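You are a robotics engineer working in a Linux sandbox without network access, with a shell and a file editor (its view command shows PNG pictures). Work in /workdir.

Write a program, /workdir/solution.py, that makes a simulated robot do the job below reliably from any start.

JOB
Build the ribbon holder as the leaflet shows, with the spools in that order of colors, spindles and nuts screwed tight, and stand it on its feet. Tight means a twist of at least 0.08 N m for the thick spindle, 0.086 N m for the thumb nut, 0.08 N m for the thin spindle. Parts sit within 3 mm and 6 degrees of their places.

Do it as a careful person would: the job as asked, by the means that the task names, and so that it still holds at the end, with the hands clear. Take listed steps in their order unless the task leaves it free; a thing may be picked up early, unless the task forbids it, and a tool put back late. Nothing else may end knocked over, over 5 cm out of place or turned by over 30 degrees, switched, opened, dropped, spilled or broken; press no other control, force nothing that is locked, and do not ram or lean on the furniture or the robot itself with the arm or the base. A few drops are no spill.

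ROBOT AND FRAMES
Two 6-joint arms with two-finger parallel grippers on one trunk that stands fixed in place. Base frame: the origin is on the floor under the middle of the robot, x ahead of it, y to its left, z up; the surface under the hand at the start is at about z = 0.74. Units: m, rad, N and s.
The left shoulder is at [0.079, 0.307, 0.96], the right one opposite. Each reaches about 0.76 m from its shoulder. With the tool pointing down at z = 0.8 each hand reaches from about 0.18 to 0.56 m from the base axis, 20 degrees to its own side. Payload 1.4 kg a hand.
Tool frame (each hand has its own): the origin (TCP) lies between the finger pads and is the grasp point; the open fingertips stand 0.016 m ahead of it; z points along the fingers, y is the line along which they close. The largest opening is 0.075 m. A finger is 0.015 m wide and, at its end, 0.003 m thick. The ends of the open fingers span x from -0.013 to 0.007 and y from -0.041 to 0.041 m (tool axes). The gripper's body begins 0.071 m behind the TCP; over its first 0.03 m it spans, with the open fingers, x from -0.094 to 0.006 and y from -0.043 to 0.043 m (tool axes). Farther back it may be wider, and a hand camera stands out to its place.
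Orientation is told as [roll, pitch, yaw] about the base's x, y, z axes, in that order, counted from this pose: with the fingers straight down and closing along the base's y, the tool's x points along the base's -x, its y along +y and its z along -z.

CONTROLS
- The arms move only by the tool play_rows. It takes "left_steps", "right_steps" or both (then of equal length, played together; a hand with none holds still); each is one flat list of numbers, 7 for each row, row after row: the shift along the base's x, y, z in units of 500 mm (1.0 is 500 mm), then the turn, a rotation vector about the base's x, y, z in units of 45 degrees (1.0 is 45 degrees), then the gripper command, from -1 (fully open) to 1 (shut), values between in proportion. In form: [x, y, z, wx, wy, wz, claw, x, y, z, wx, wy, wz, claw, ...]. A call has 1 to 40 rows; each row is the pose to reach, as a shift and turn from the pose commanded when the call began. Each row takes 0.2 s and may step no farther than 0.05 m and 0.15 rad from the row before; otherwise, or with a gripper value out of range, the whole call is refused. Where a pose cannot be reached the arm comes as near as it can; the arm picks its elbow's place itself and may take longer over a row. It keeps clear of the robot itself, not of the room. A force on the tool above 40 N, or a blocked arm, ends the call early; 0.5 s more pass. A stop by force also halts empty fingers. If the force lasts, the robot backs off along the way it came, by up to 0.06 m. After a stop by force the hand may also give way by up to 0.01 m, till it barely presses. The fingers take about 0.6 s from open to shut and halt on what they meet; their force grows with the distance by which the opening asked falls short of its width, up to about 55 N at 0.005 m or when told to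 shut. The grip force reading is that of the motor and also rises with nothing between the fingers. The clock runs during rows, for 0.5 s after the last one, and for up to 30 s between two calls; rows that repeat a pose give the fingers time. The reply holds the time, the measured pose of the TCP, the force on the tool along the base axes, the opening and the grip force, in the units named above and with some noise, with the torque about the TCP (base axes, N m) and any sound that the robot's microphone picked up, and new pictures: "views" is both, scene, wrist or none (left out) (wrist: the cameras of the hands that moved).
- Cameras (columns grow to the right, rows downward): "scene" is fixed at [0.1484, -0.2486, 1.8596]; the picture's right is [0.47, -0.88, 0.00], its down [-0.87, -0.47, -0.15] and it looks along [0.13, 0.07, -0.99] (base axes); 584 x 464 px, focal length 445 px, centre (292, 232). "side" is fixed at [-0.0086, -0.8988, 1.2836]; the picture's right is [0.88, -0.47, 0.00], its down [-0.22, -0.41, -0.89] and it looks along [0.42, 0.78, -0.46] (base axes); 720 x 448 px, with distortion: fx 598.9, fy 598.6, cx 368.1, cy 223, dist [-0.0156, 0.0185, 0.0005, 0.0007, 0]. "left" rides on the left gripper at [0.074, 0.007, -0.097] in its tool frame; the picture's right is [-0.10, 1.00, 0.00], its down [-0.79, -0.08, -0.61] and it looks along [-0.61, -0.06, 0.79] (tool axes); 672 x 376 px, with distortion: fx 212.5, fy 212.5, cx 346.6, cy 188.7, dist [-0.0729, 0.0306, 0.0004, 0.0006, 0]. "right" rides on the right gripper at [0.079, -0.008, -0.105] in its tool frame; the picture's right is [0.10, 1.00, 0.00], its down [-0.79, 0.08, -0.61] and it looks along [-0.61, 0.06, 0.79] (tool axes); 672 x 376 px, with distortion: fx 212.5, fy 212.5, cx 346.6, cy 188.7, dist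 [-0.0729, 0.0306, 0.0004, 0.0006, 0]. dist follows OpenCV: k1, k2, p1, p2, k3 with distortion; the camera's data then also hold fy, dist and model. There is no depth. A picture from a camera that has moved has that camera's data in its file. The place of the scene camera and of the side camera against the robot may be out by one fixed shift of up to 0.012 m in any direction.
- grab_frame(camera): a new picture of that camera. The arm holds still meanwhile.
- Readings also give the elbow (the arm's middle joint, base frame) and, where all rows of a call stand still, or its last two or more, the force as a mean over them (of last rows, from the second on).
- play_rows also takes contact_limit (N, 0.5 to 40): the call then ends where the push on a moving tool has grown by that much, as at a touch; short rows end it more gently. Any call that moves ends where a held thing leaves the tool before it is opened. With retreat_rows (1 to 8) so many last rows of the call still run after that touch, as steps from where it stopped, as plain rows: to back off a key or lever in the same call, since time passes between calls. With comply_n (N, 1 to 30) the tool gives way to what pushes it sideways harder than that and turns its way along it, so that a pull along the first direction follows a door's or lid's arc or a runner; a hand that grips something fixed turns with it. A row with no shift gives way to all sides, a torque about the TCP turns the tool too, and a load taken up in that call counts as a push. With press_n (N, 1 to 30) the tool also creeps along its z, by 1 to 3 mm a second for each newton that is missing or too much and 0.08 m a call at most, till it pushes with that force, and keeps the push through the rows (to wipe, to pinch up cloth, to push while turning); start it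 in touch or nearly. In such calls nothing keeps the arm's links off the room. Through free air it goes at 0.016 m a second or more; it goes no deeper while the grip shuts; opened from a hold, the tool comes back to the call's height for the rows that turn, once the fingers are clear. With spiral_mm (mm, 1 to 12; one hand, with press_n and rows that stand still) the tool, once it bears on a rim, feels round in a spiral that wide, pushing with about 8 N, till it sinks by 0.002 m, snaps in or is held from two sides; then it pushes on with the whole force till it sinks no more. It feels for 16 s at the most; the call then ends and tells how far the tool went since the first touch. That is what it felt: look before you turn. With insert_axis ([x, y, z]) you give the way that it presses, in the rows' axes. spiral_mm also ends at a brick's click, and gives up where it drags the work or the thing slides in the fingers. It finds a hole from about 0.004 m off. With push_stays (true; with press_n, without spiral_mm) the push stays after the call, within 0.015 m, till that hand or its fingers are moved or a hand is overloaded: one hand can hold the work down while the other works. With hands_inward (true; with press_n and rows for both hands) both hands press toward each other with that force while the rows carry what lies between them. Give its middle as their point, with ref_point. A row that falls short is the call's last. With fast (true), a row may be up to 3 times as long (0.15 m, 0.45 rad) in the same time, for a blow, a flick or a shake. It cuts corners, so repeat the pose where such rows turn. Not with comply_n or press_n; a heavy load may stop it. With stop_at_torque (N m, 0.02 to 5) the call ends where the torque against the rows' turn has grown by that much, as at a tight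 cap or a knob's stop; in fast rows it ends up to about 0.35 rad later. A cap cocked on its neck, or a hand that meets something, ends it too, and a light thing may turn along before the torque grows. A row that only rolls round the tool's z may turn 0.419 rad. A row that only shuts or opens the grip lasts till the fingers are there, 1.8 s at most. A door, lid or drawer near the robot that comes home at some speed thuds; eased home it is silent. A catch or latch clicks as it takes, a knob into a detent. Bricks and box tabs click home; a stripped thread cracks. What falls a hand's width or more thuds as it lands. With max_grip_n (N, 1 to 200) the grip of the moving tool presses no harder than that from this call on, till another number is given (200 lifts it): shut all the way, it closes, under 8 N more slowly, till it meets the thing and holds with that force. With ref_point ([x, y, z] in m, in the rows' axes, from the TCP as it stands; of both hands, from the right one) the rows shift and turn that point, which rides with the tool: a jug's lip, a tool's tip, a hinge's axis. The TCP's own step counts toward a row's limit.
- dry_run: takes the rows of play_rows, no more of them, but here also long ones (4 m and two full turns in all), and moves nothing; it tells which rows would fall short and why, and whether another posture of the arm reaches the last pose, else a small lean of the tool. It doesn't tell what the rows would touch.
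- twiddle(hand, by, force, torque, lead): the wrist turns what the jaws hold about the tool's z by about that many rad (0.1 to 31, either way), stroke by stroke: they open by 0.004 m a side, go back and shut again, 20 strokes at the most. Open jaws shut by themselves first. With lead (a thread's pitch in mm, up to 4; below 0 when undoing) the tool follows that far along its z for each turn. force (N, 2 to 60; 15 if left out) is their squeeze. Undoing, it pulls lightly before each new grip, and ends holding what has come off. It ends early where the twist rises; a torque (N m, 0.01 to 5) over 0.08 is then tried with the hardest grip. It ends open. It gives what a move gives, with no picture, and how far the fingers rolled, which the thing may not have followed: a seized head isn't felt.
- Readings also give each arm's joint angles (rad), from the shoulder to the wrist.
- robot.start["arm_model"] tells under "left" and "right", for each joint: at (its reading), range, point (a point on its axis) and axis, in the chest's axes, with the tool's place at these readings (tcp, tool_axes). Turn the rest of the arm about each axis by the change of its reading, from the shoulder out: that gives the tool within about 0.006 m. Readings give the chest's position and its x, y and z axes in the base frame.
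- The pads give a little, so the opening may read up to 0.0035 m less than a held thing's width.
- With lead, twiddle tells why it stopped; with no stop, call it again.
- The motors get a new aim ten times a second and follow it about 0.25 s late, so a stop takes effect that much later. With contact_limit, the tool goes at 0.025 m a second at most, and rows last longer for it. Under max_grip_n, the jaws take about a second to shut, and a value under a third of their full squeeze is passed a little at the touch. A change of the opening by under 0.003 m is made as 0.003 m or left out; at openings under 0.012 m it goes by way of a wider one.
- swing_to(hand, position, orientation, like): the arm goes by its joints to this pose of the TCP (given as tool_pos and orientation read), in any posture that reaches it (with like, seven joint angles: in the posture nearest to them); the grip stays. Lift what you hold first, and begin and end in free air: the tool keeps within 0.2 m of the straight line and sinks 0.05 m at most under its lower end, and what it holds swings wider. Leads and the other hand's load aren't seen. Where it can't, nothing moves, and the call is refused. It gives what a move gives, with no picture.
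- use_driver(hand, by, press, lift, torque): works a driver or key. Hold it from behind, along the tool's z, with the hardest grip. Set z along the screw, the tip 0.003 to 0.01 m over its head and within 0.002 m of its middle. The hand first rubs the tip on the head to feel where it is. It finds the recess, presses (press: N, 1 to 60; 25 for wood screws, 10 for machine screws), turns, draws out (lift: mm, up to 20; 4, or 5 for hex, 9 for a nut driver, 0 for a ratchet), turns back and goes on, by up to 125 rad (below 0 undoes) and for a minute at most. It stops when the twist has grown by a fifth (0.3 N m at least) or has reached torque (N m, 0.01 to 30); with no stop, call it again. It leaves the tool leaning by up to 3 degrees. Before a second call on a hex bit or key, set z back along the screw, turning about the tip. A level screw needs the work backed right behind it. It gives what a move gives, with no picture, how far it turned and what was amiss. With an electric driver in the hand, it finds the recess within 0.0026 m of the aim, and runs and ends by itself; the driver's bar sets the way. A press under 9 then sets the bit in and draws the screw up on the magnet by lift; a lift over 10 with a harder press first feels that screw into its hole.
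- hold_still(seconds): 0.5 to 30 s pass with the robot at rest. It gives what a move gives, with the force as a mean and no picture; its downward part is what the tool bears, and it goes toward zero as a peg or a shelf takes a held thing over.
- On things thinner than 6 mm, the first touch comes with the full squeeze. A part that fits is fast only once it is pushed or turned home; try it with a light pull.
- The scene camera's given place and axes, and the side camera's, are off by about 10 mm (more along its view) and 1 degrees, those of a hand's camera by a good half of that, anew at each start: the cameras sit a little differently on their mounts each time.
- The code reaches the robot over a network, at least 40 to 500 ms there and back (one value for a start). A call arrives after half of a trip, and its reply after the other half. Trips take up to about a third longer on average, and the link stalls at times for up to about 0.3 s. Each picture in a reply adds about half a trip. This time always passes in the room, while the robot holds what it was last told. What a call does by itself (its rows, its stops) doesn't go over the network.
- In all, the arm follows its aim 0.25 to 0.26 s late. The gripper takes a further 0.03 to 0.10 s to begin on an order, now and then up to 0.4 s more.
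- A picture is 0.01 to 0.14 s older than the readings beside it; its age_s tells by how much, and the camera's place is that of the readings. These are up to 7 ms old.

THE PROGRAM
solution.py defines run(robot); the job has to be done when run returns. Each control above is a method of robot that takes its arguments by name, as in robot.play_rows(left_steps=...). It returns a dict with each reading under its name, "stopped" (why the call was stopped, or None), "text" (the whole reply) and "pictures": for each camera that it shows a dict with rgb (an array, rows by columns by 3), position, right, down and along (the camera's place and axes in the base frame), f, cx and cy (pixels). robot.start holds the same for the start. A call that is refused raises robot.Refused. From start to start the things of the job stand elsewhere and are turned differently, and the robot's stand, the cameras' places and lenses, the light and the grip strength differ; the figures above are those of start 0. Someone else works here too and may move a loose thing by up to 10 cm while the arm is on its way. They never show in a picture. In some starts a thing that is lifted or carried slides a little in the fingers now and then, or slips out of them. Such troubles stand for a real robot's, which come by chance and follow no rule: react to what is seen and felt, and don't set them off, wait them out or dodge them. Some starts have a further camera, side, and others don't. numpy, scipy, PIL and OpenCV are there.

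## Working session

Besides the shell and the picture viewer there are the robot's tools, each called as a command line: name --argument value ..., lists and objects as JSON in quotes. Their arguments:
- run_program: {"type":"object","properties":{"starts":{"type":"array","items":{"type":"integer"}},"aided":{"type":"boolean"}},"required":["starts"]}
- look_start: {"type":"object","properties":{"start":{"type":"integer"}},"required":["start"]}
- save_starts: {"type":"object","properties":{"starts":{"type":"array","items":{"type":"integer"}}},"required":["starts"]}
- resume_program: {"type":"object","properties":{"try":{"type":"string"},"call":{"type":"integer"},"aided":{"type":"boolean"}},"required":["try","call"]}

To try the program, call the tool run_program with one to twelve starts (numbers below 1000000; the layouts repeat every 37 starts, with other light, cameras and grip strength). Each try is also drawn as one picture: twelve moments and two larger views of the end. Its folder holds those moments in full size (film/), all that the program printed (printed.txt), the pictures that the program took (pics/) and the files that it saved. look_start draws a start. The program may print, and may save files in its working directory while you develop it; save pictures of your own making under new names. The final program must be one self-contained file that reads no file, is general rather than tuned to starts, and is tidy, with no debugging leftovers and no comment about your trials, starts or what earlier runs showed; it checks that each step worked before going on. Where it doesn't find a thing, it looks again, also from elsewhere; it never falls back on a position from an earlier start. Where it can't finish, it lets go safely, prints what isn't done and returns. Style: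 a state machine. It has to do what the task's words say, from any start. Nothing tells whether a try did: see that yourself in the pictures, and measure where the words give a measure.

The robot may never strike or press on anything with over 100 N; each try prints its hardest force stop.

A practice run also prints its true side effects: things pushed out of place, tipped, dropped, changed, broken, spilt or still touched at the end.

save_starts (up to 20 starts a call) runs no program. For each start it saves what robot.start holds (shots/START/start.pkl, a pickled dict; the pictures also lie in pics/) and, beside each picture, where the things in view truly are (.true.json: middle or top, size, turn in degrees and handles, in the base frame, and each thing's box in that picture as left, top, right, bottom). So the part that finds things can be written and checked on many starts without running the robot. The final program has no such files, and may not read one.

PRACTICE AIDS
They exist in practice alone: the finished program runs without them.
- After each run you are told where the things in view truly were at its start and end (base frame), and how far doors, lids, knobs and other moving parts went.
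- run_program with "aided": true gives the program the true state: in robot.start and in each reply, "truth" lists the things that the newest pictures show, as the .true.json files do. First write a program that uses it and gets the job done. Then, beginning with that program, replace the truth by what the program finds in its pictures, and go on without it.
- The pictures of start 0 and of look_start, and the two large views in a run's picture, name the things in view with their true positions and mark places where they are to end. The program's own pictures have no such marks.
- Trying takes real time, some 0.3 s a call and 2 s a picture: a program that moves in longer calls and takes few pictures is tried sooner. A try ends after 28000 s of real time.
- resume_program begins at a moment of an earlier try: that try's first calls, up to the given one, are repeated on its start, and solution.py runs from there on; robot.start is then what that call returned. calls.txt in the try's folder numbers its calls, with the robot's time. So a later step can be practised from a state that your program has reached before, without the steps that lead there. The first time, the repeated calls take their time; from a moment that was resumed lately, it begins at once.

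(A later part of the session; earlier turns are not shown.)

```bash
cd /workdir/runs/042_start227; grep -n "TROUBLE\|===" notes.txt | head -80
```

```text
3:=== call 34 time 110.1 cpu 60 NEXT look_closer ['thick']
6:=== call 72 time 278.1 cpu 113 NEXT place_holder ['thick']
14:=== call 101 time 386.1 cpu 122 NEXT gather ['thick']
15:=== call 102 time 386.1 cpu 123 NEXT take_part ['thick']
18:=== call 108 time 403.6 cpu 124 NEXT start_thread ['thick']
27:=== call 121 time 450.5 cpu 125 NEXT try_thread ['thick']
31:=== call 124 time 460.1 cpu 130 NEXT tighten ['thick']
74:=== call 186 time 626.0 cpu 131 NEXT check_part ['thick']
77:=== call 189 time 632.9 cpu 132 NEXT place_holder ['thin']
83:=== call 204 time 664.4 cpu 133 NEXT take_part ['thin']
86:=== call 210 time 680.8 cpu 135 NEXT start_thread ['thin']
93:=== call 220 time 720.5 cpu 138 NEXT try_thread ['thin']
97:=== call 224 time 732.3 cpu 144 NEXT tighten ['thin']
140:=== call 286 time 891.2 cpu 146 NEXT check_part ['thin']
143:=== call 289 time 897.3 cpu 146 NEXT place_holder ['rail']
144:=== call 289 time 897.3 cpu 146 NEXT take_part ['rail']
147:=== call 295 time 914.1 cpu 148 NEXT push_in ['rail']
156:=== call 311 time 962.3 cpu 149 NEXT check_part ['rail']
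159:=== call 314 time 967.8 cpu 149 NEXT place_holder ['pink']
160:=== call 314 time 967.8 cpu 149 NEXT take_part ['pink']
166:=== call 334 time 1026.0 cpu 155 NEXT slip_on ['pink']
172:=== call 342 time 1051.4 cpu 156 NEXT check_part ['pink']
175:!!! [345] TROUBLE check_part ['pink'] the pink is not home
176:=== call 345 time 1057.0 cpu 156 NEXT place_holder ['pink']
177:=== call 345 time 1057.0 cpu 156 NEXT take_part ['pink']
181:!!! [354] TROUBLE take_part ['pink'] a pose was out of the right arm's reach
182:=== call 354 time 1085.0 cpu 161 NEXT recover ['pink']
183:=== call 355 time 1087.4 cpu 161 NEXT place_holder ['pink']
184:=== call 355 time 1087.4 cpu 161 NEXT take_part ['pink']
188:!!! [365] TROUBLE take_part ['pink'] the fingers missed the pink
189:=== call 365 time 1112.4 cpu 163 NEXT recover ['pink']
190:=== call 365 time 1112.4 cpu 163 NEXT place_holder ['pink']
191:=== call 365 time 1112.4 cpu 163 NEXT take_part ['pink']
194:!!! [371] TROUBLE take_part ['pink'] the right hand can't get at the pink
195:=== call 371 time 1125.2 cpu 166 NEXT recover ['pink']
196:=== call 371 time 1125.2 cpu 166 NEXT place_holder ['pink']
197:=== call 371 time 1125.2 cpu 166 NEXT take_part ['pink']
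205:=== call 399 time 1203.1 cpu 176 NEXT slip_on ['pink']
214:=== call 415 time 1270.5 cpu 192 NEXT check_part ['pink']
217:!!! [418] TROUBLE check_part ['pink'] the pink is not home
218:=== call 418 time 1277.0 cpu 192 NEXT place_holder ['pink']
231:!!! [458] TROUBLE place_holder ['pink'] the fingers missed the threaded panel
232:=== call 458 time 1466.2 cpu 266 NEXT recover ['pink']
233:=== call 459 time 1468.6 cpu 266 NEXT place_holder ['pink']
244:!!! [488] TROUBLE place_holder ['pink'] the fingers missed the threaded panel
245:=== call 488 time 1625.5 cpu 337 NEXT recover ['pink']
246:=== call 489 time 1627.9 cpu 337 NEXT place_holder ['pink']
258:!!! [521] TROUBLE place_holder ['pink'] the fingers missed the threaded panel
259:=== call 521 time 1793.5 cpu 408 NEXT recover ['pink']
260:=== call 522 time 1795.8 cpu 408 NEXT place_holder ['pink']
270:!!! [549] TROUBLE place_holder ['pink'] neither hand can get at the nut 2
271:=== call 549 time 1925.9 cpu 457 NEXT recover ['pink']
272:=== call 550 time 1929.1 cpu 457 NEXT place_holder ['pink']
280:!!! [568] TROUBLE place_holder ['pink'] neither hand can get at the nut 2
281:=== call 568 time 2042.2 cpu 509 NEXT recover ['pink']
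282:=== call 569 time 2045.6 cpu 509 NEXT place_holder ['pink']
312:!!! [650] TROUBLE place_holder ['pink'] neither hand can get at the nut 2
313:=== call 650 time 2422.8 cpu 630 NEXT recover ['pink']
314:=== call 651 time 2425.4 cpu 630 NEXT done ['pink']
```

```bash
cd /workdir/runs/042_start240; grep -n "TROUBLE\|===" notes.txt | head -80
```

```text
3:=== call 34 time 115.5 cpu 28 NEXT look_closer ['thick']
6:=== call 73 time 273.2 cpu 78 NEXT place_holder ['thick']
10:=== call 87 time 333.5 cpu 81 NEXT gather ['thick']
17:=== call 163 time 436.4 cpu 104 NEXT take_part ['thick']
20:=== call 174 time 460.2 cpu 105 NEXT start_thread ['thick']
29:=== call 186 time 506.4 cpu 106 NEXT try_thread ['thick']
33:=== call 189 time 516.1 cpu 111 NEXT tighten ['thick']
76:=== call 251 time 686.2 cpu 113 NEXT check_part ['thick']
79:=== call 254 time 694.1 cpu 114 NEXT place_holder ['thin']
89:=== call 286 time 774.9 cpu 122 NEXT take_part ['thin']
92:=== call 298 time 793.0 cpu 122 NEXT start_thread ['thin']
107:!!! [323] TROUBLE start_thread ['thin'] the thin didn't go into its place
108:=== call 323 time 878.1 cpu 126 NEXT recover ['thin']
109:=== call 324 time 880.4 cpu 126 NEXT start_thread ['thin']
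137:!!! [384] TROUBLE start_thread ['thin'] the thin can't be lined up with its place
138:=== call 384 time 1237.1 cpu 293 NEXT recover ['thin']
140:!!! [385] TROUBLE recover ['thin'] a pose was out of the right arm's reach
141:=== call 385 time 1238.8 cpu 293 NEXT recover ['thin']
142:=== call 386 time 1240.6 cpu 293 NEXT start_thread ['thin']
170:!!! [446] TROUBLE start_thread ['thin'] the thin can't be lined up with its place
171:=== call 446 time 1608.6 cpu 465 NEXT recover ['thin']
172:=== call 447 time 1610.9 cpu 465 NEXT start_thread ['thin']
200:!!! [507] TROUBLE start_thread ['thin'] the thin can't be lined up with its place
201:=== call 507 time 1983.4 cpu 643 NEXT recover ['thin']
202:=== call 508 time 1985.7 cpu 643 NEXT start_thread ['thin']
230:!!! [568] TROUBLE start_thread ['thin'] the thin can't be lined up with its place
231:=== call 568 time 2365.8 cpu 829 NEXT recover ['thin']
232:=== call 569 time 2368.0 cpu 829 NEXT start_thread ['thin']
260:!!! [629] TROUBLE start_thread ['thin'] the thin can't be lined up with its place
261:=== call 629 time 2731.8 cpu 999 NEXT recover ['thin']
262:=== call 630 time 2734.0 cpu 999 NEXT start_thread ['thin']
290:!!! [690] TROUBLE start_thread ['thin'] the thin can't be lined up with its place
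291:=== call 690 time 3100.2 cpu 1172 NEXT recover ['thin']
293:!!! [691] TROUBLE recover ['thin'] a pose was out of the right arm's reach
294:=== call 691 time 3102.0 cpu 1172 NEXT recover ['thin']
295:=== call 692 time 3103.9 cpu 1172 NEXT start_thread ['thin']
323:!!! [752] TROUBLE start_thread ['thin'] the thin can't be lined up with its place
324:=== call 752 time 3462.9 cpu 1341 NEXT recover ['thin']
326:!!! [753] TROUBLE recover ['thin'] a pose was out of the right arm's reach
327:=== call 753 time 3464.6 cpu 1341 NEXT recover ['thin']
329:=== call 758 time 3480.9 cpu 1342 NEXT done ['thin']
```

View /workdir/runs/042_start227/film.png

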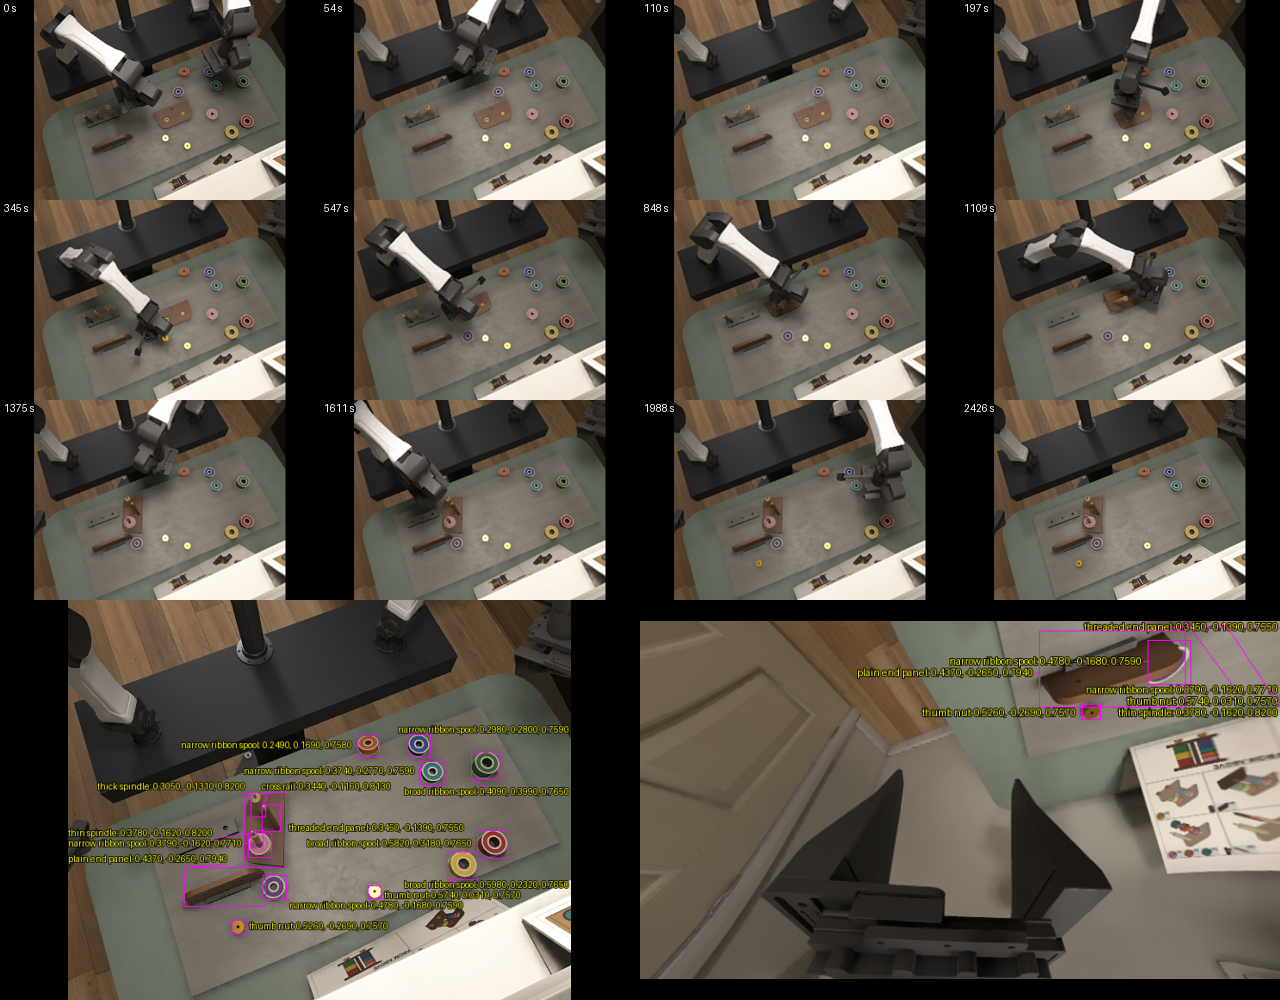

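View /workdir/runs/042_start240/film.png

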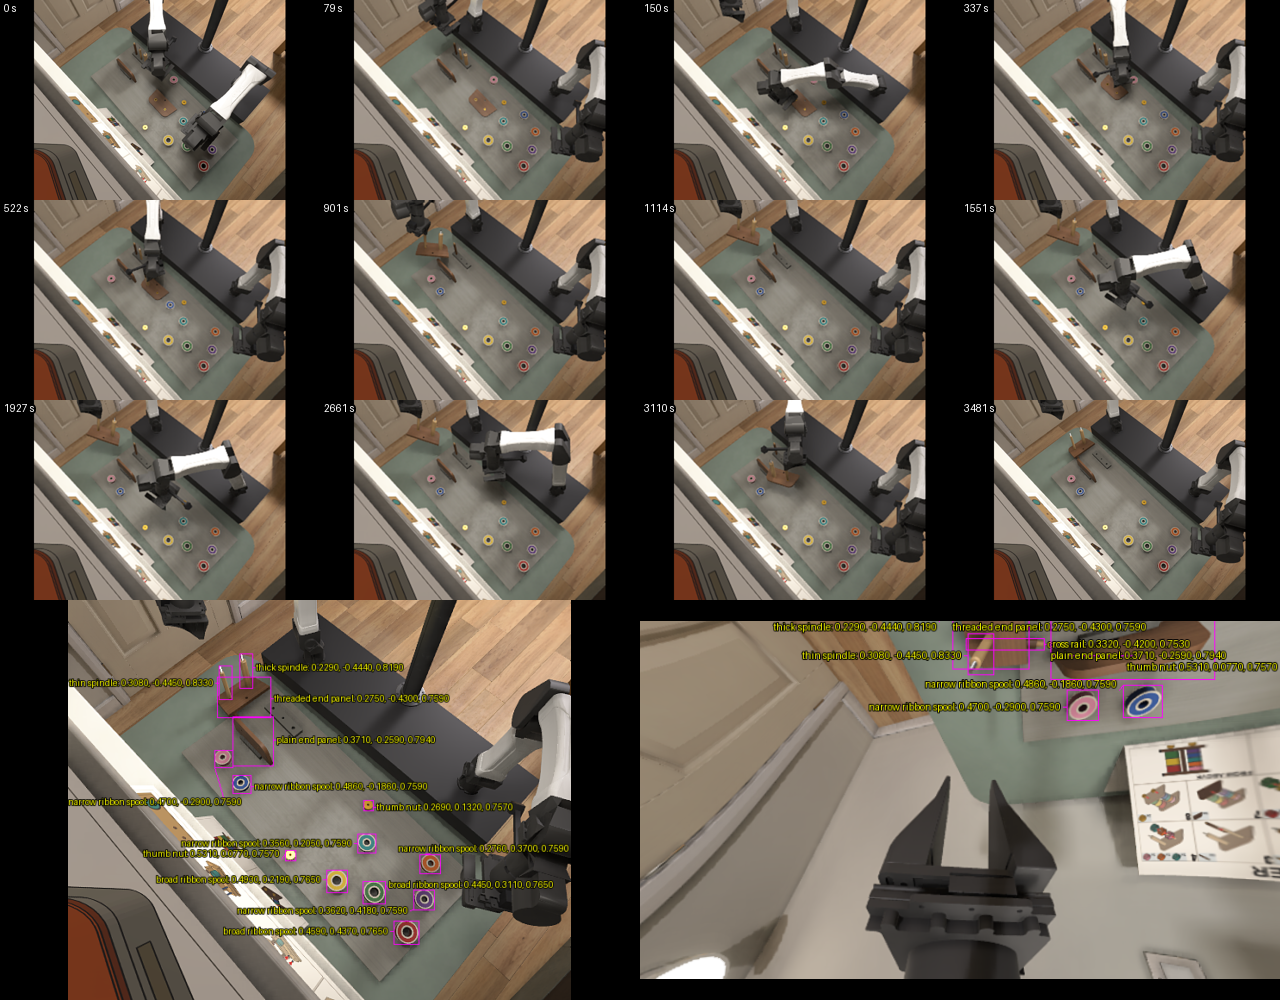

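```bash
cd /workdir/runs/042_start240; sed -n 76,142p notes.txt | cut -c1-230
```

```text
=== call 251 time 686.2 cpu 113 NEXT check_part ['thick']
  [254] locate r threaded panel True [358.6 -38.3 760.8] yaw -10.5 tilt [ 0.2 -0.8] 0.94/134 
  [254] height thick -0.8 0.59/94
=== call 254 time 694.1 cpu 114 NEXT place_holder ['thin']
  [256] locate r threaded panel True [359.7 -39.4 761.4] yaw -10.4 tilt [0.2 1. ] 0.86/252 
  [261] locate r blue True [327.4  88.5 769. ] yaw 0.0 tilt [0. 0.]  
  [265] grip r blue t 722.5 [329.2  85.4 767.9] yaw -30.0 tilt [-0.4  0.2] roll -84.1 aim-p [-0.   0.4  0.7] open 48.6 F [-1.4 -0.6 -1.2] Mz 0.0
  [269] let go t 734.2 [ 482.9 -187.6  774.9] yaw -59.8 tilt [ 0.2 -0.3] roll -94.2 aim-p [ 2.1 -1.9 -6. ] open 68.6 F [ 0.2  0.7 -0.6] Mz -0.03
  [273] locate r threaded panel True [359.6 -38.6 761.4] yaw -10.2 tilt [0.4 0.9] 1.00/64 0.83/252 
  [277] grip r threaded panel t 755.4 [365.  -83.4 884. ] yaw -55.4 tilt [0.4 0.8] roll -77.4 aim-p [-0.6  0.4  0. ] open 4.2 F [1.7 0.9 0.1] Mz 0.01
  [282] let go t 766.6 [ 318.7 -113.1  885.1] yaw -55.2 tilt [0.4 0.1] roll -75.8 aim-p [-0.9  0.3 -3.1] open 30.4 F [0.1 0.  0. ] Mz -0.02
  [283] led to [314.6 -68.6 761. ] yaw -10.2 tilt [-0.  0.] guess [312.9 -70.3 761. ] yaw -10.1 tilt [0. 0.]
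  [286] locate r threaded panel True [312.  -70.3 761.7] yaw -9.9 tilt [0.4 1. ] 0.89/252 
=== call 286 time 774.9 cpu 122 NEXT take_part ['thin']
  [293] locate r thin True [ 236.3 -263.3  763. ] yaw 0.0 tilt [0.4 1.1] 0.87/123 
  [297] grip r thin t 790.7 [ 238.2 -266.9  862.8] yaw -75.1 tilt [0.4 1.4] roll -75.9 aim-p [0.5 0.2 0.1] open 12.6 F [ 0.7  1.2 -0.8] Mz -0.01
=== call 298 time 793.0 cpu 122 NEXT start_thread ['thin']
  [300] gauge thin [-3.   0.1 99.5] axis [-0.0011 -0.0021 -1.    ] 0.89/93 0.89/93
  [300] locate r threaded panel True [310.7 -68.3 762. ] yaw -9.6 tilt [ 0.4 -0.1] 0.66/191 0.66/191 
  [301] settled [ 0.4  1.3 -1.5] [ 0.1 -0.1  0.1]
  [303] peck [-1.3 -4.8] sunk 5.8 landed [ 1.1 -1.6] drift [ 0.2 -1. ]
  [305] peck [0. 0.] sunk 0.5 landed [-0.7  0.3] drift [-0.2 -0.9]
  [307] peck [ 1.  -0.5] sunk 0.5 landed [0.6 0. ] drift [-0.4 -0.6]
  [309] peck [-0.5 -1.5] sunk 0.4 landed [ 0.9 -1.1] drift [ 0.3 -0.4]
  [311] peck [-1.  -1.5] sunk 0.3 landed [ 0.9 -0.1] drift [1.3 0.3]
  [313] peck [-1.5 -1. ] sunk -0.1 landed [-2.3 -1.1] drift [0.9 0.3]
  [315] peck [0. 2.] sunk 0.2 landed [-0.9  2.1] drift [0.4 0.3]
  [317] peck [-0.5 -2. ] sunk 0.0 landed [-0.6 -2. ] drift [0.4 0.3]
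  [319] peck [1.5 1.5] sunk 0.5 landed [1.5 0.2] drift [ 0.4 -0.3]
  [321] peck [1. 2.] sunk -0.3 landed [1.2 2. ] drift [ 0.5 -0.3]
  [323] peck [-2.   0.5] sunk 0.1 landed [-1.8 -0.2] drift [ 0.6 -0.7]
!!! [323] TROUBLE start_thread ['thin'] the thin didn't go into its place
=== call 323 time 878.1 cpu 126 NEXT recover ['thin']
=== call 324 time 880.4 cpu 126 NEXT start_thread ['thin']
  [326] gauge thin [-3.7  0.3 99.3] axis [ 0.0077 -0.0049 -1.    ] 0.62/93 0.63/90
  [326] locate r threaded panel False [310.7 -68.3 762. ] yaw -9.6 tilt [ 0.4 -0.1] 0.16/190 0.32/234 0.24/257 
  [331] locate l threaded panel False [310.7 -68.3 762. ] yaw -9.6 tilt [ 0.4 -0.1] 0.04/246 0.10/249 0.02/146 
  [333] locate l threaded panel False [310.7 -68.3 762. ] yaw -9.6 tilt [ 0.4 -0.1] 0.04/90 0.31/205 0.00/194 
  [335] locate l threaded panel False [310.7 -68.3 762. ] yaw -9.6 tilt [ 0.4 -0.1] 0.45/89 0.00/11 0.35/20 
  [337] locate l threaded panel False [310.7 -68.3 762. ] yaw -9.6 tilt [ 0.4 -0.1] 0.41/190 0.23/239 0.18/265 
  [339] locate l threaded panel False [310.7 -68.3 762. ] yaw -9.6 tilt [ 0.4 -0.1] 0.00/0 0.00/0 0.00/0 
  [341] locate l threaded panel False [310.7 -68.3 762. ] yaw -9.6 tilt [ 0.4 -0.1] 0.16/274 0.36/215 0.22/223 
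  [343] locate l threaded panel True [353.2 -87.3 761.1] yaw -4.9 tilt [ 0. -0.] 0.16/194 0.20/169 0.75/138 
  [347] gauge thin [-4.1 -0.  99.7] axis [ 0.0152  0.0007 -0.9999] 0.67/91 0.68/90
  [347] locate r threaded panel False [353.2 -87.3 761.1] yaw -4.9 tilt [ 0. -0.] 0.25/131 0.34/238 0.29/204 
  [351] locate l threaded panel False [353.2 -87.3 761.1] yaw -4.9 tilt [ 0. -0.] 0.12/214 0.05/208 0.10/243 
  [353] locate l threaded panel False [353.2 -87.3 761.1] yaw -4.9 tilt [ 0. -0.] 0.28/186 0.00/18 0.05/180 
  [355] locate l threaded panel False [353.2 -87.3 761.1] yaw -4.9 tilt [ 0. -0.] 0.28/241 0.07/154 0.04/158 
  [357] locate l threaded panel False [353.2 -87.3 761.1] yaw -4.9 tilt [ 0. -0.] 0.34/198 0.00/31 0.42/91 
  [359] locate l threaded panel False [353.2 -87.3 761.1] yaw -4.9 tilt [ 0. -0.] 0.00/0 0.00/0 0.00/0 
  [361] locate l threaded panel False [353.2 -87.3 761.1] yaw -4.9 tilt [ 0. -0.] 0.13/245 0.02/87 0.05/120 
  [363] locate l threaded panel True [352.4 -87.  761.1] yaw -4.7 tilt [0.  0.1] 0.76/139 0.76/139 
  [367] gauge thin [-4.3 -0.1 99.7] axis [ 0.0169  0.0011 -0.9999] 0.73/91 0.73/91
  [367] locate r threaded panel False [352.4 -87.  761.1] yaw -4.7 tilt [0.  0.1] 0.24/179 0.23/223 0.25/210 
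  [371] locate l threaded panel False [352.4 -87.  761.1] yaw -4.7 tilt [0.  0.1] 0.14/214 0.15/196 0.12/225 
  [373] locate l threaded panel False [352.4 -87.  761.1] yaw -4.7 tilt [0.  0.1] 0.24/251 0.14/21 0.00/189 
  [375] locate l threaded panel False [352.4 -87.  761.1] yaw -4.7 tilt [0.  0.1] 0.05/122 0.17/24 0.03/157 
  [377] locate l threaded panel False [352.4 -87.  761.1] yaw -4.7 tilt [0.  0.1] 0.35/196 0.00/34 0.28/75 
  [379] locate l threaded panel False [352.4 -87.  761.1] yaw -4.7 tilt [0.  0.1] 0.00/0 0.00/0 0.00/0 
  [381] locate l threaded panel False [352.4 -87.  761.1] yaw -4.7 tilt [0.  0.1] 0.16/233 0.02/85 0.11/118 
  [383] locate l threaded panel True [352.8 -90.2 760.7] yaw -4.9 tilt [ 0.  -0.7] 0.76/140 0.77/142 
!!! [384] TROUBLE start_thread ['thin'] the thin can't be lined up with its place
=== call 384 time 1237.1 cpu 293 NEXT recover ['thin']
   [385] SAYS ['right hand out of reach, approached as far as the arm can: row 4 (row 4: joint 4 at its end (1 is at the shoulder); short by 0.004 m and 0.035 rad)']
!!! [385] TROUBLE recover ['thin'] a pose was out of the right arm's reach
=== call 385 time 1238.8 cpu 293 NEXT recover ['thin']
=== call 386 time 1240.6 cpu 293 NEXT start_thread ['thin']
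```

```bash
cd /workdir/runs/042_start227; sed -n 140,260p notes.txt | cut -c1-230
```

```text
=== call 286 time 891.2 cpu 146 NEXT check_part ['thin']
  [289] locate r threaded panel True [306.7 -68.5 761.8] yaw 1.7 tilt [0.4 0.4] 0.86/235 
  [289] height thin -1.0 0.83/77
=== call 289 time 897.3 cpu 146 NEXT place_holder ['rail']
=== call 289 time 897.3 cpu 146 NEXT take_part ['rail']
  [292] locate r rail True [ 295.8 -320.2  763. ] yaw -0.0 tilt [-0.1  0.4] 0.57/115 0.60/115 
  [294] grip r rail t 912.0 [ 296.9 -322.5  863.2] yaw -74.8 tilt [-0.2  0.6] roll -100.8 aim-p [ 0.1 -0.7 -0.2] open 12.9 F [ 1.  -0.9 -0.2] Mz 0.06
=== call 295 time 914.1 cpu 148 NEXT push_in ['rail']
  [297] gauge rail [ -3.1  -0.2 100.5] axis [ 0.0115  0.0022 -0.9999] 0.69/84 0.65/84
  [297] locate r threaded panel True [305.2 -66.4 759.7] yaw 2.1 tilt [0.9 0.4] 0.93/322 
  [299] settled [-0.2 -0.2 -0.1] [-0.  -0.   0.2]
  [301] peck [-4.8 -1.5] sunk -1.3 landed [-3.5 -2.3] drift [ 0.3 -1.1]
  [303] peck [0. 0.] sunk -0.0 landed [-1.4  0.5] drift [-0.4 -0.8]
  [305] peck [0.5 0. ] sunk -0.1 landed [0.6 0.9] drift [-0.4 -0.4]
  [307] peck [ 0. -1.] sunk 9.8 landed [ 0.2 -1. ] drift [-0.4 -0.4]
  [310] let go t 959.8 [275.8 -72.  862.4] yaw -73.1 tilt [0.1 0. ] roll -54.6 aim-p [ 0.3 -0.1 -1.3] open 25.8 F [-0.3 -0.4  0.5] Mz 0.03
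=== call 311 time 962.3 cpu 149 NEXT check_part ['rail']
  [314] locate r threaded panel True [305.4 -68.  760.3] yaw 1.7 tilt [0.5 0.4] 0.88/268 
  [314] height rail 3.6 0.78/116
=== call 314 time 967.8 cpu 149 NEXT place_holder ['pink']
=== call 314 time 967.8 cpu 149 NEXT take_part ['pink']
  [319] locate l pink True [477.6 199.8 769. ] yaw 0.0 tilt [0. 0.]  
  [321] grip l pink t 988.2 [477.5 196.4 772.5] yaw -90.0 tilt [0.2 0.1] roll -97.1 aim-p [-0.   0.1 -1. ] open 48.3 F [-0.2  0.6 -0.3] Mz 0.01
  [325] let go t 997.4 [290.1  85.2 776.8] yaw -119.7 tilt [-0.3 -0. ] roll -94.1 aim-p [ 1.5 -1.3 -3.3] open 68.1 F [-1.4  0.4  0.4] Mz 0.05
  [330] locate r pink True [292.6  88.4 769. ] yaw 0.0 tilt [0. 0.]  
  [333] grip r pink t 1023.9 [289.4  89.  768.6] yaw 135.1 tilt [-0.5  0.2] roll 98.1 aim-p [0.3 0.3 0.6] open 49.2 F [-0.2  0.   0.3] Mz -0.02
=== call 334 time 1026.0 cpu 155 NEXT slip_on ['pink']
  [336] gauge pink [-2.7 -0.1 -0.2] axis [-0.0055  0.0014 -1.    ] 0.92/64 0.86/64 0.88/64
  [336] locate r threaded panel True [304.4 -67.5 760.4] yaw 2.2 tilt [0.4 0.5] 0.82/383 
  [337] settled [ 0.8 -0.8  0.4] [-0.1  0.2 -0.2]
  [339] peck [0. 0.] sunk 10.5 landed [1.2 0.7] drift [-0.4 -0.4]
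  [341] let go t 1048.5 [309.3 -27.1 828.8] yaw 167.1 tilt [0.6 0.2] roll 54.0 aim-p [-0.5  0.1 -0.4] open 62.1 F [ 0.5  1.4 -0.9] Mz 0.02
=== call 342 time 1051.4 cpu 156 NEXT check_part ['pink']
  [345] locate r threaded panel True [303.3 -67.9 760.5] yaw 1.9 tilt [0.2 0.4] 0.74/398 0.74/398 
  [345] height pink 7.9 0.76/50
!!! [345] TROUBLE check_part ['pink'] the pink is not home
=== call 345 time 1057.0 cpu 156 NEXT place_holder ['pink']
=== call 345 time 1057.0 cpu 156 NEXT take_part ['pink']
  [348] locate r pink True [310.4 -28.3 778.6] yaw 0.0 tilt [0. 0.]  
  [350] grip r pink t 1074.3 [310.4 -30.3 785.1] yaw 149.9 tilt [11.3 19.3] roll 60.0 aim-p [ 0.4  1.2 -0.5] open 48.3 F [-1.  -1.   0.1] Mz 0.0
   [354] SAYS ["right hand out of reach, approached as far as the arm can: row 1 (row 1: the arm can't take that pose from this posture; short by 0.0 m and 0.087 rad)"]
!!! [354] TROUBLE take_part ['pink'] a pose was out of the right arm's reach
=== call 354 time 1085.0 cpu 161 NEXT recover ['pink']
=== call 355 time 1087.4 cpu 161 NEXT place_holder ['pink']
=== call 355 time 1087.4 cpu 161 NEXT take_part ['pink']
  [358] locate r pink True [295.1  96.2 778.1] yaw 0.0 tilt [0. 0.]  
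  [361] locate r pink True [294.4  95.9 778.7] yaw 0.0 tilt [0. 0.]  
   [365] SAYS ['stopped in row 3 (right hand): the held thing left the tool; the commanded pose is now the measured one']
!!! [365] TROUBLE take_part ['pink'] the fingers missed the pink
=== call 365 time 1112.4 cpu 163 NEXT recover ['pink']
=== call 365 time 1112.4 cpu 163 NEXT place_holder ['pink']
=== call 365 time 1112.4 cpu 163 NEXT take_part ['pink']
  [368] locate r pink False [294.4  95.9 778.7] yaw 0.0 tilt [0. 0.]  
  [371] locate r pink True [324.8 133.6 775.2] yaw -0.5 tilt [-12.9   4.5]  
!!! [371] TROUBLE take_part ['pink'] the right hand can't get at the pink
=== call 371 time 1125.2 cpu 166 NEXT recover ['pink']
=== call 371 time 1125.2 cpu 166 NEXT place_holder ['pink']
=== call 371 time 1125.2 cpu 166 NEXT take_part ['pink']
  [375] locate l pink True [353.8 179.5 769. ] yaw 0.0 tilt [0. 0.]  
  [378] locate l pink True [353.5 179.2 769. ] yaw 0.0 tilt [0. 0.]  
  [380] grip l pink t 1155.5 [352.8 176.3 770.9] yaw -104.9 tilt [-0.1  0.1] roll -88.9 aim-p [-0.2  0.   0. ] open 49.2 F [-0.4 -0.6 -0.6] Mz 0.03
  [384] let go t 1163.7 [291.5  82.9 779.9] yaw -120.0 tilt [-0.5  0. ] roll -93.9 aim-p [ 0.3  1.3 -8.1] open 68.1 F [-1.2  1.7  2. ] Mz 0.0
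  [389] locate r pink True [283.6  90.  775.8] yaw 0.5 tilt [ -3.3 -16.2]  
  [395] locate r pink True [284.3  91.2 774.5] yaw 0.6 tilt [ -0.4 -19.2]  
  [398] grip r pink t 1201.0 [283.3  89.1 776. ] yaw -104.8 tilt [ -3.2 -16.1] roll -9.4 aim-p [-0.3 -0.4  0.2] open 48.0 F [-0.9 -1.2  1.1] Mz -0.02
=== call 399 time 1203.1 cpu 176 NEXT slip_on ['pink']
  [401] gauge pink [-1.1 -0.4  0.2] axis [ 0.007  -0.0035 -1.    ] 0.89/64 0.75/63 0.39/62
  [401] locate r threaded panel False [303.3 -67.9 760.5] yaw 1.9 tilt [0.2 0.4] 0.22/316 0.20/239 0.46/210 
  [405] locate l threaded panel True [335.3  16.  761.6] yaw -10.2 tilt [0.1 0.4] 0.21/408 0.32/395 0.88/368 
  [408] gauge pink [-0.9 -0.2 -0.3] axis [ 0.0116 -0.0094 -0.9999] 0.84/63 0.86/64
  [408] locate r threaded panel True [335.7  16.6 761.3] yaw -9.9 tilt [0.2 0.6] 0.75/306 0.75/306 
  [410] settled [-0.6 -0.6 -1.6] [-0.2  0.2 -0. ]
  [412] peck [0. 0.] sunk 8.4 landed [-0.8  0.3] drift [-0.4 -0.4]
  [414] let go t 1267.6 [349.5  55.3 834.7] yaw 155.3 tilt [0.2 1.4] roll 69.1 aim-p [ 1.  -0.3 -5.7] open 62.1 F [-3.4 -2.7 -1.5] Mz 0.04
=== call 415 time 1270.5 cpu 192 NEXT check_part ['pink']
  [418] locate r threaded panel True [335.   15.5 760.9] yaw -9.5 tilt [0.3 0.4] 0.79/352 0.79/352 
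  [418] height pink 10.3 0.69/49
!!! [418] TROUBLE check_part ['pink'] the pink is not home
=== call 418 time 1277.0 cpu 192 NEXT place_holder ['pink']
  [420] locate r threaded panel True [335.3  15.5 760.4] yaw -9.4 tilt [0.4 0.4] 0.81/344 
  [423] locate r pink True [350.6  52.2 777.8] yaw 0.0 tilt [0. 0.]  
  [426] grip r pink t 1304.1 [349.   50.9 780.2] yaw 134.7 tilt [15.5 16.3] roll 81.0 aim-p [1.4 0.5 1. ] open 49.2 F [-0.4 -1.1  0.2] Mz 0.04
  [430] let go t 1315.8 [ 367.  -169.5  781. ] yaw -119.5 tilt [-19.1  11.6] roll -27.9 aim-p [-3.5 -0.1 -8.8] open 67.5 F [-0.9 -0.9  1. ] Mz 0.0
  [434] locate r threaded panel False [335.3  15.5 760.4] yaw -9.4 tilt [0.4 0.4] 0.04/370 0.12/275 0.12/242 
  [438] locate l threaded panel False [335.3  15.5 760.4] yaw -9.4 tilt [0.4 0.4] 0.12/327 0.02/247 0.15/73 
  [440] locate l threaded panel False [335.3  15.5 760.4] yaw -9.4 tilt [0.4 0.4] 0.09/169 0.35/23 0.29/101 
  [442] locate l threaded panel False [335.3  15.5 760.4] yaw -9.4 tilt [0.4 0.4] 0.21/423 0.29/373 0.27/375 
  [445] locate r threaded panel False [335.3  15.5 760.4] yaw -9.4 tilt [0.4 0.4] 0.04/347 0.00/266 0.00/92 
  [447] locate r threaded panel False [335.3  15.5 760.4] yaw -9.4 tilt [0.4 0.4] 0.13/153 0.10/135 0.00/78 
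  [450] locate l threaded panel False [335.3  15.5 760.4] yaw -9.4 tilt [0.4 0.4] 0.23/257 0.38/288 0.25/149 
  [453] locate r threaded panel True [392.2  86.1 760.8] yaw -24.6 tilt [-0.1 -0.1] 0.15/91 0.21/78 1.00/18 
!!! [458] TROUBLE place_holder ['pink'] the fingers missed the threaded panel
=== call 458 time 1466.2 cpu 266 NEXT recover ['pink']
=== call 459 time 1468.6 cpu 266 NEXT place_holder ['pink']
  [462] locate r threaded panel False [392.2  86.1 760.8] yaw -24.6 tilt [-0.1 -0.1] 0.06/227 0.10/94 0.06/256 
  [465] locate l threaded panel False [392.2  86.1 760.8] yaw -24.6 tilt [-0.1 -0.1] 0.09/387 0.09/383 0.09/416 
  [467] locate l threaded panel False [392.2  86.1 760.8] yaw -24.6 tilt [-0.1 -0.1] 0.04/355 0.03/125 0.06/171 
  [469] locate l threaded panel False [392.2  86.1 760.8] yaw -24.6 tilt [-0.1 -0.1] 0.05/21 0.09/360 0.16/188 
  [471] locate l threaded panel False [392.2  86.1 760.8] yaw -24.6 tilt [-0.1 -0.1] 0.06/298 0.20/168 0.45/42 
  [473] locate l threaded panel False [392.2  86.1 760.8] yaw -24.6 tilt [-0.1 -0.1] 0.01/242 0.41/200 0.33/86 
  [476] locate r threaded panel False [392.2  86.1 760.8] yaw -24.6 tilt [-0.1 -0.1] 0.03/344 0.08/210 0.09/246 
  [478] locate r threaded panel False [392.2  86.1 760.8] yaw -24.6 tilt [-0.1 -0.1] 0.05/294 0.00/88 0.03/70 
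  [481] locate l threaded panel False [392.2  86.1 760.8] yaw -24.6 tilt [-0.1 -0.1] 0.15/151 0.08/110 0.02/59 
  [484] locate r threaded panel True [399.8 100.4 760.8] yaw -24.1 tilt [-0.1 -0.1] 0.93/14 0.84/25 
!!! [488] TROUBLE place_holder ['pink'] the fingers missed the threaded panel
=== call 488 time 1625.5 cpu 337 NEXT recover ['pink']
=== call 489 time 1627.9 cpu 337 NEXT place_holder ['pink']
  [492] locate r threaded panel False [399.8 100.4 760.8] yaw -24.1 tilt [-0.1 -0.1] 0.04/238 0.07/367 0.14/191 
  [495] locate l threaded panel False [399.8 100.4 760.8] yaw -24.1 tilt [-0.1 -0.1] 0.01/239 0.13/349 0.08/334 
  [497] locate l threaded panel False [399.8 100.4 760.8] yaw -24.1 tilt [-0.1 -0.1] 0.06/351 0.07/157 0.05/139 
  [499] locate l threaded panel False [399.8 100.4 760.8] yaw -24.1 tilt [-0.1 -0.1] 0.03/140 0.12/320 0.07/379 
  [501] locate l threaded panel False [399.8 100.4 760.8] yaw -24.1 tilt [-0.1 -0.1] 0.03/218 0.21/163 0.04/198 
  [503] locate l threaded panel False [399.8 100.4 760.8] yaw -24.1 tilt [-0.1 -0.1] 0.03/265 0.35/202 0.07/121 
  [506] locate r threaded panel False [399.8 100.4 760.8] yaw -24.1 tilt [-0.1 -0.1] 0.08/383 0.13/237 0.03/275 
  [508] locate r threaded panel False [399.8 100.4 760.8] yaw -24.1 tilt [-0.1 -0.1] 0.01/344 0.00/275 0.05/215 
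  [511] locate l threaded panel False [399.8 100.4 760.8] yaw -24.1 tilt [-0.1 -0.1] 0.14/148 0.16/38 0.00/26 
  [514] locate r threaded panel False [399.8 100.4 760.8] yaw -24.1 tilt [-0.1 -0.1] 0.00/0 0.00/0 0.00/0 
  [516] locate r threaded panel True [399.9 102.9 760.8] yaw -25.3 tilt [-0.1 -0.1] 0.86/28 
!!! [521] TROUBLE place_holder ['pink'] the fingers missed the threaded panel
=== call 521 time 1793.5 cpu 408 NEXT recover ['pink']
=== call 522 time 1795.8 cpu 408 NEXT place_holder ['pink']
```

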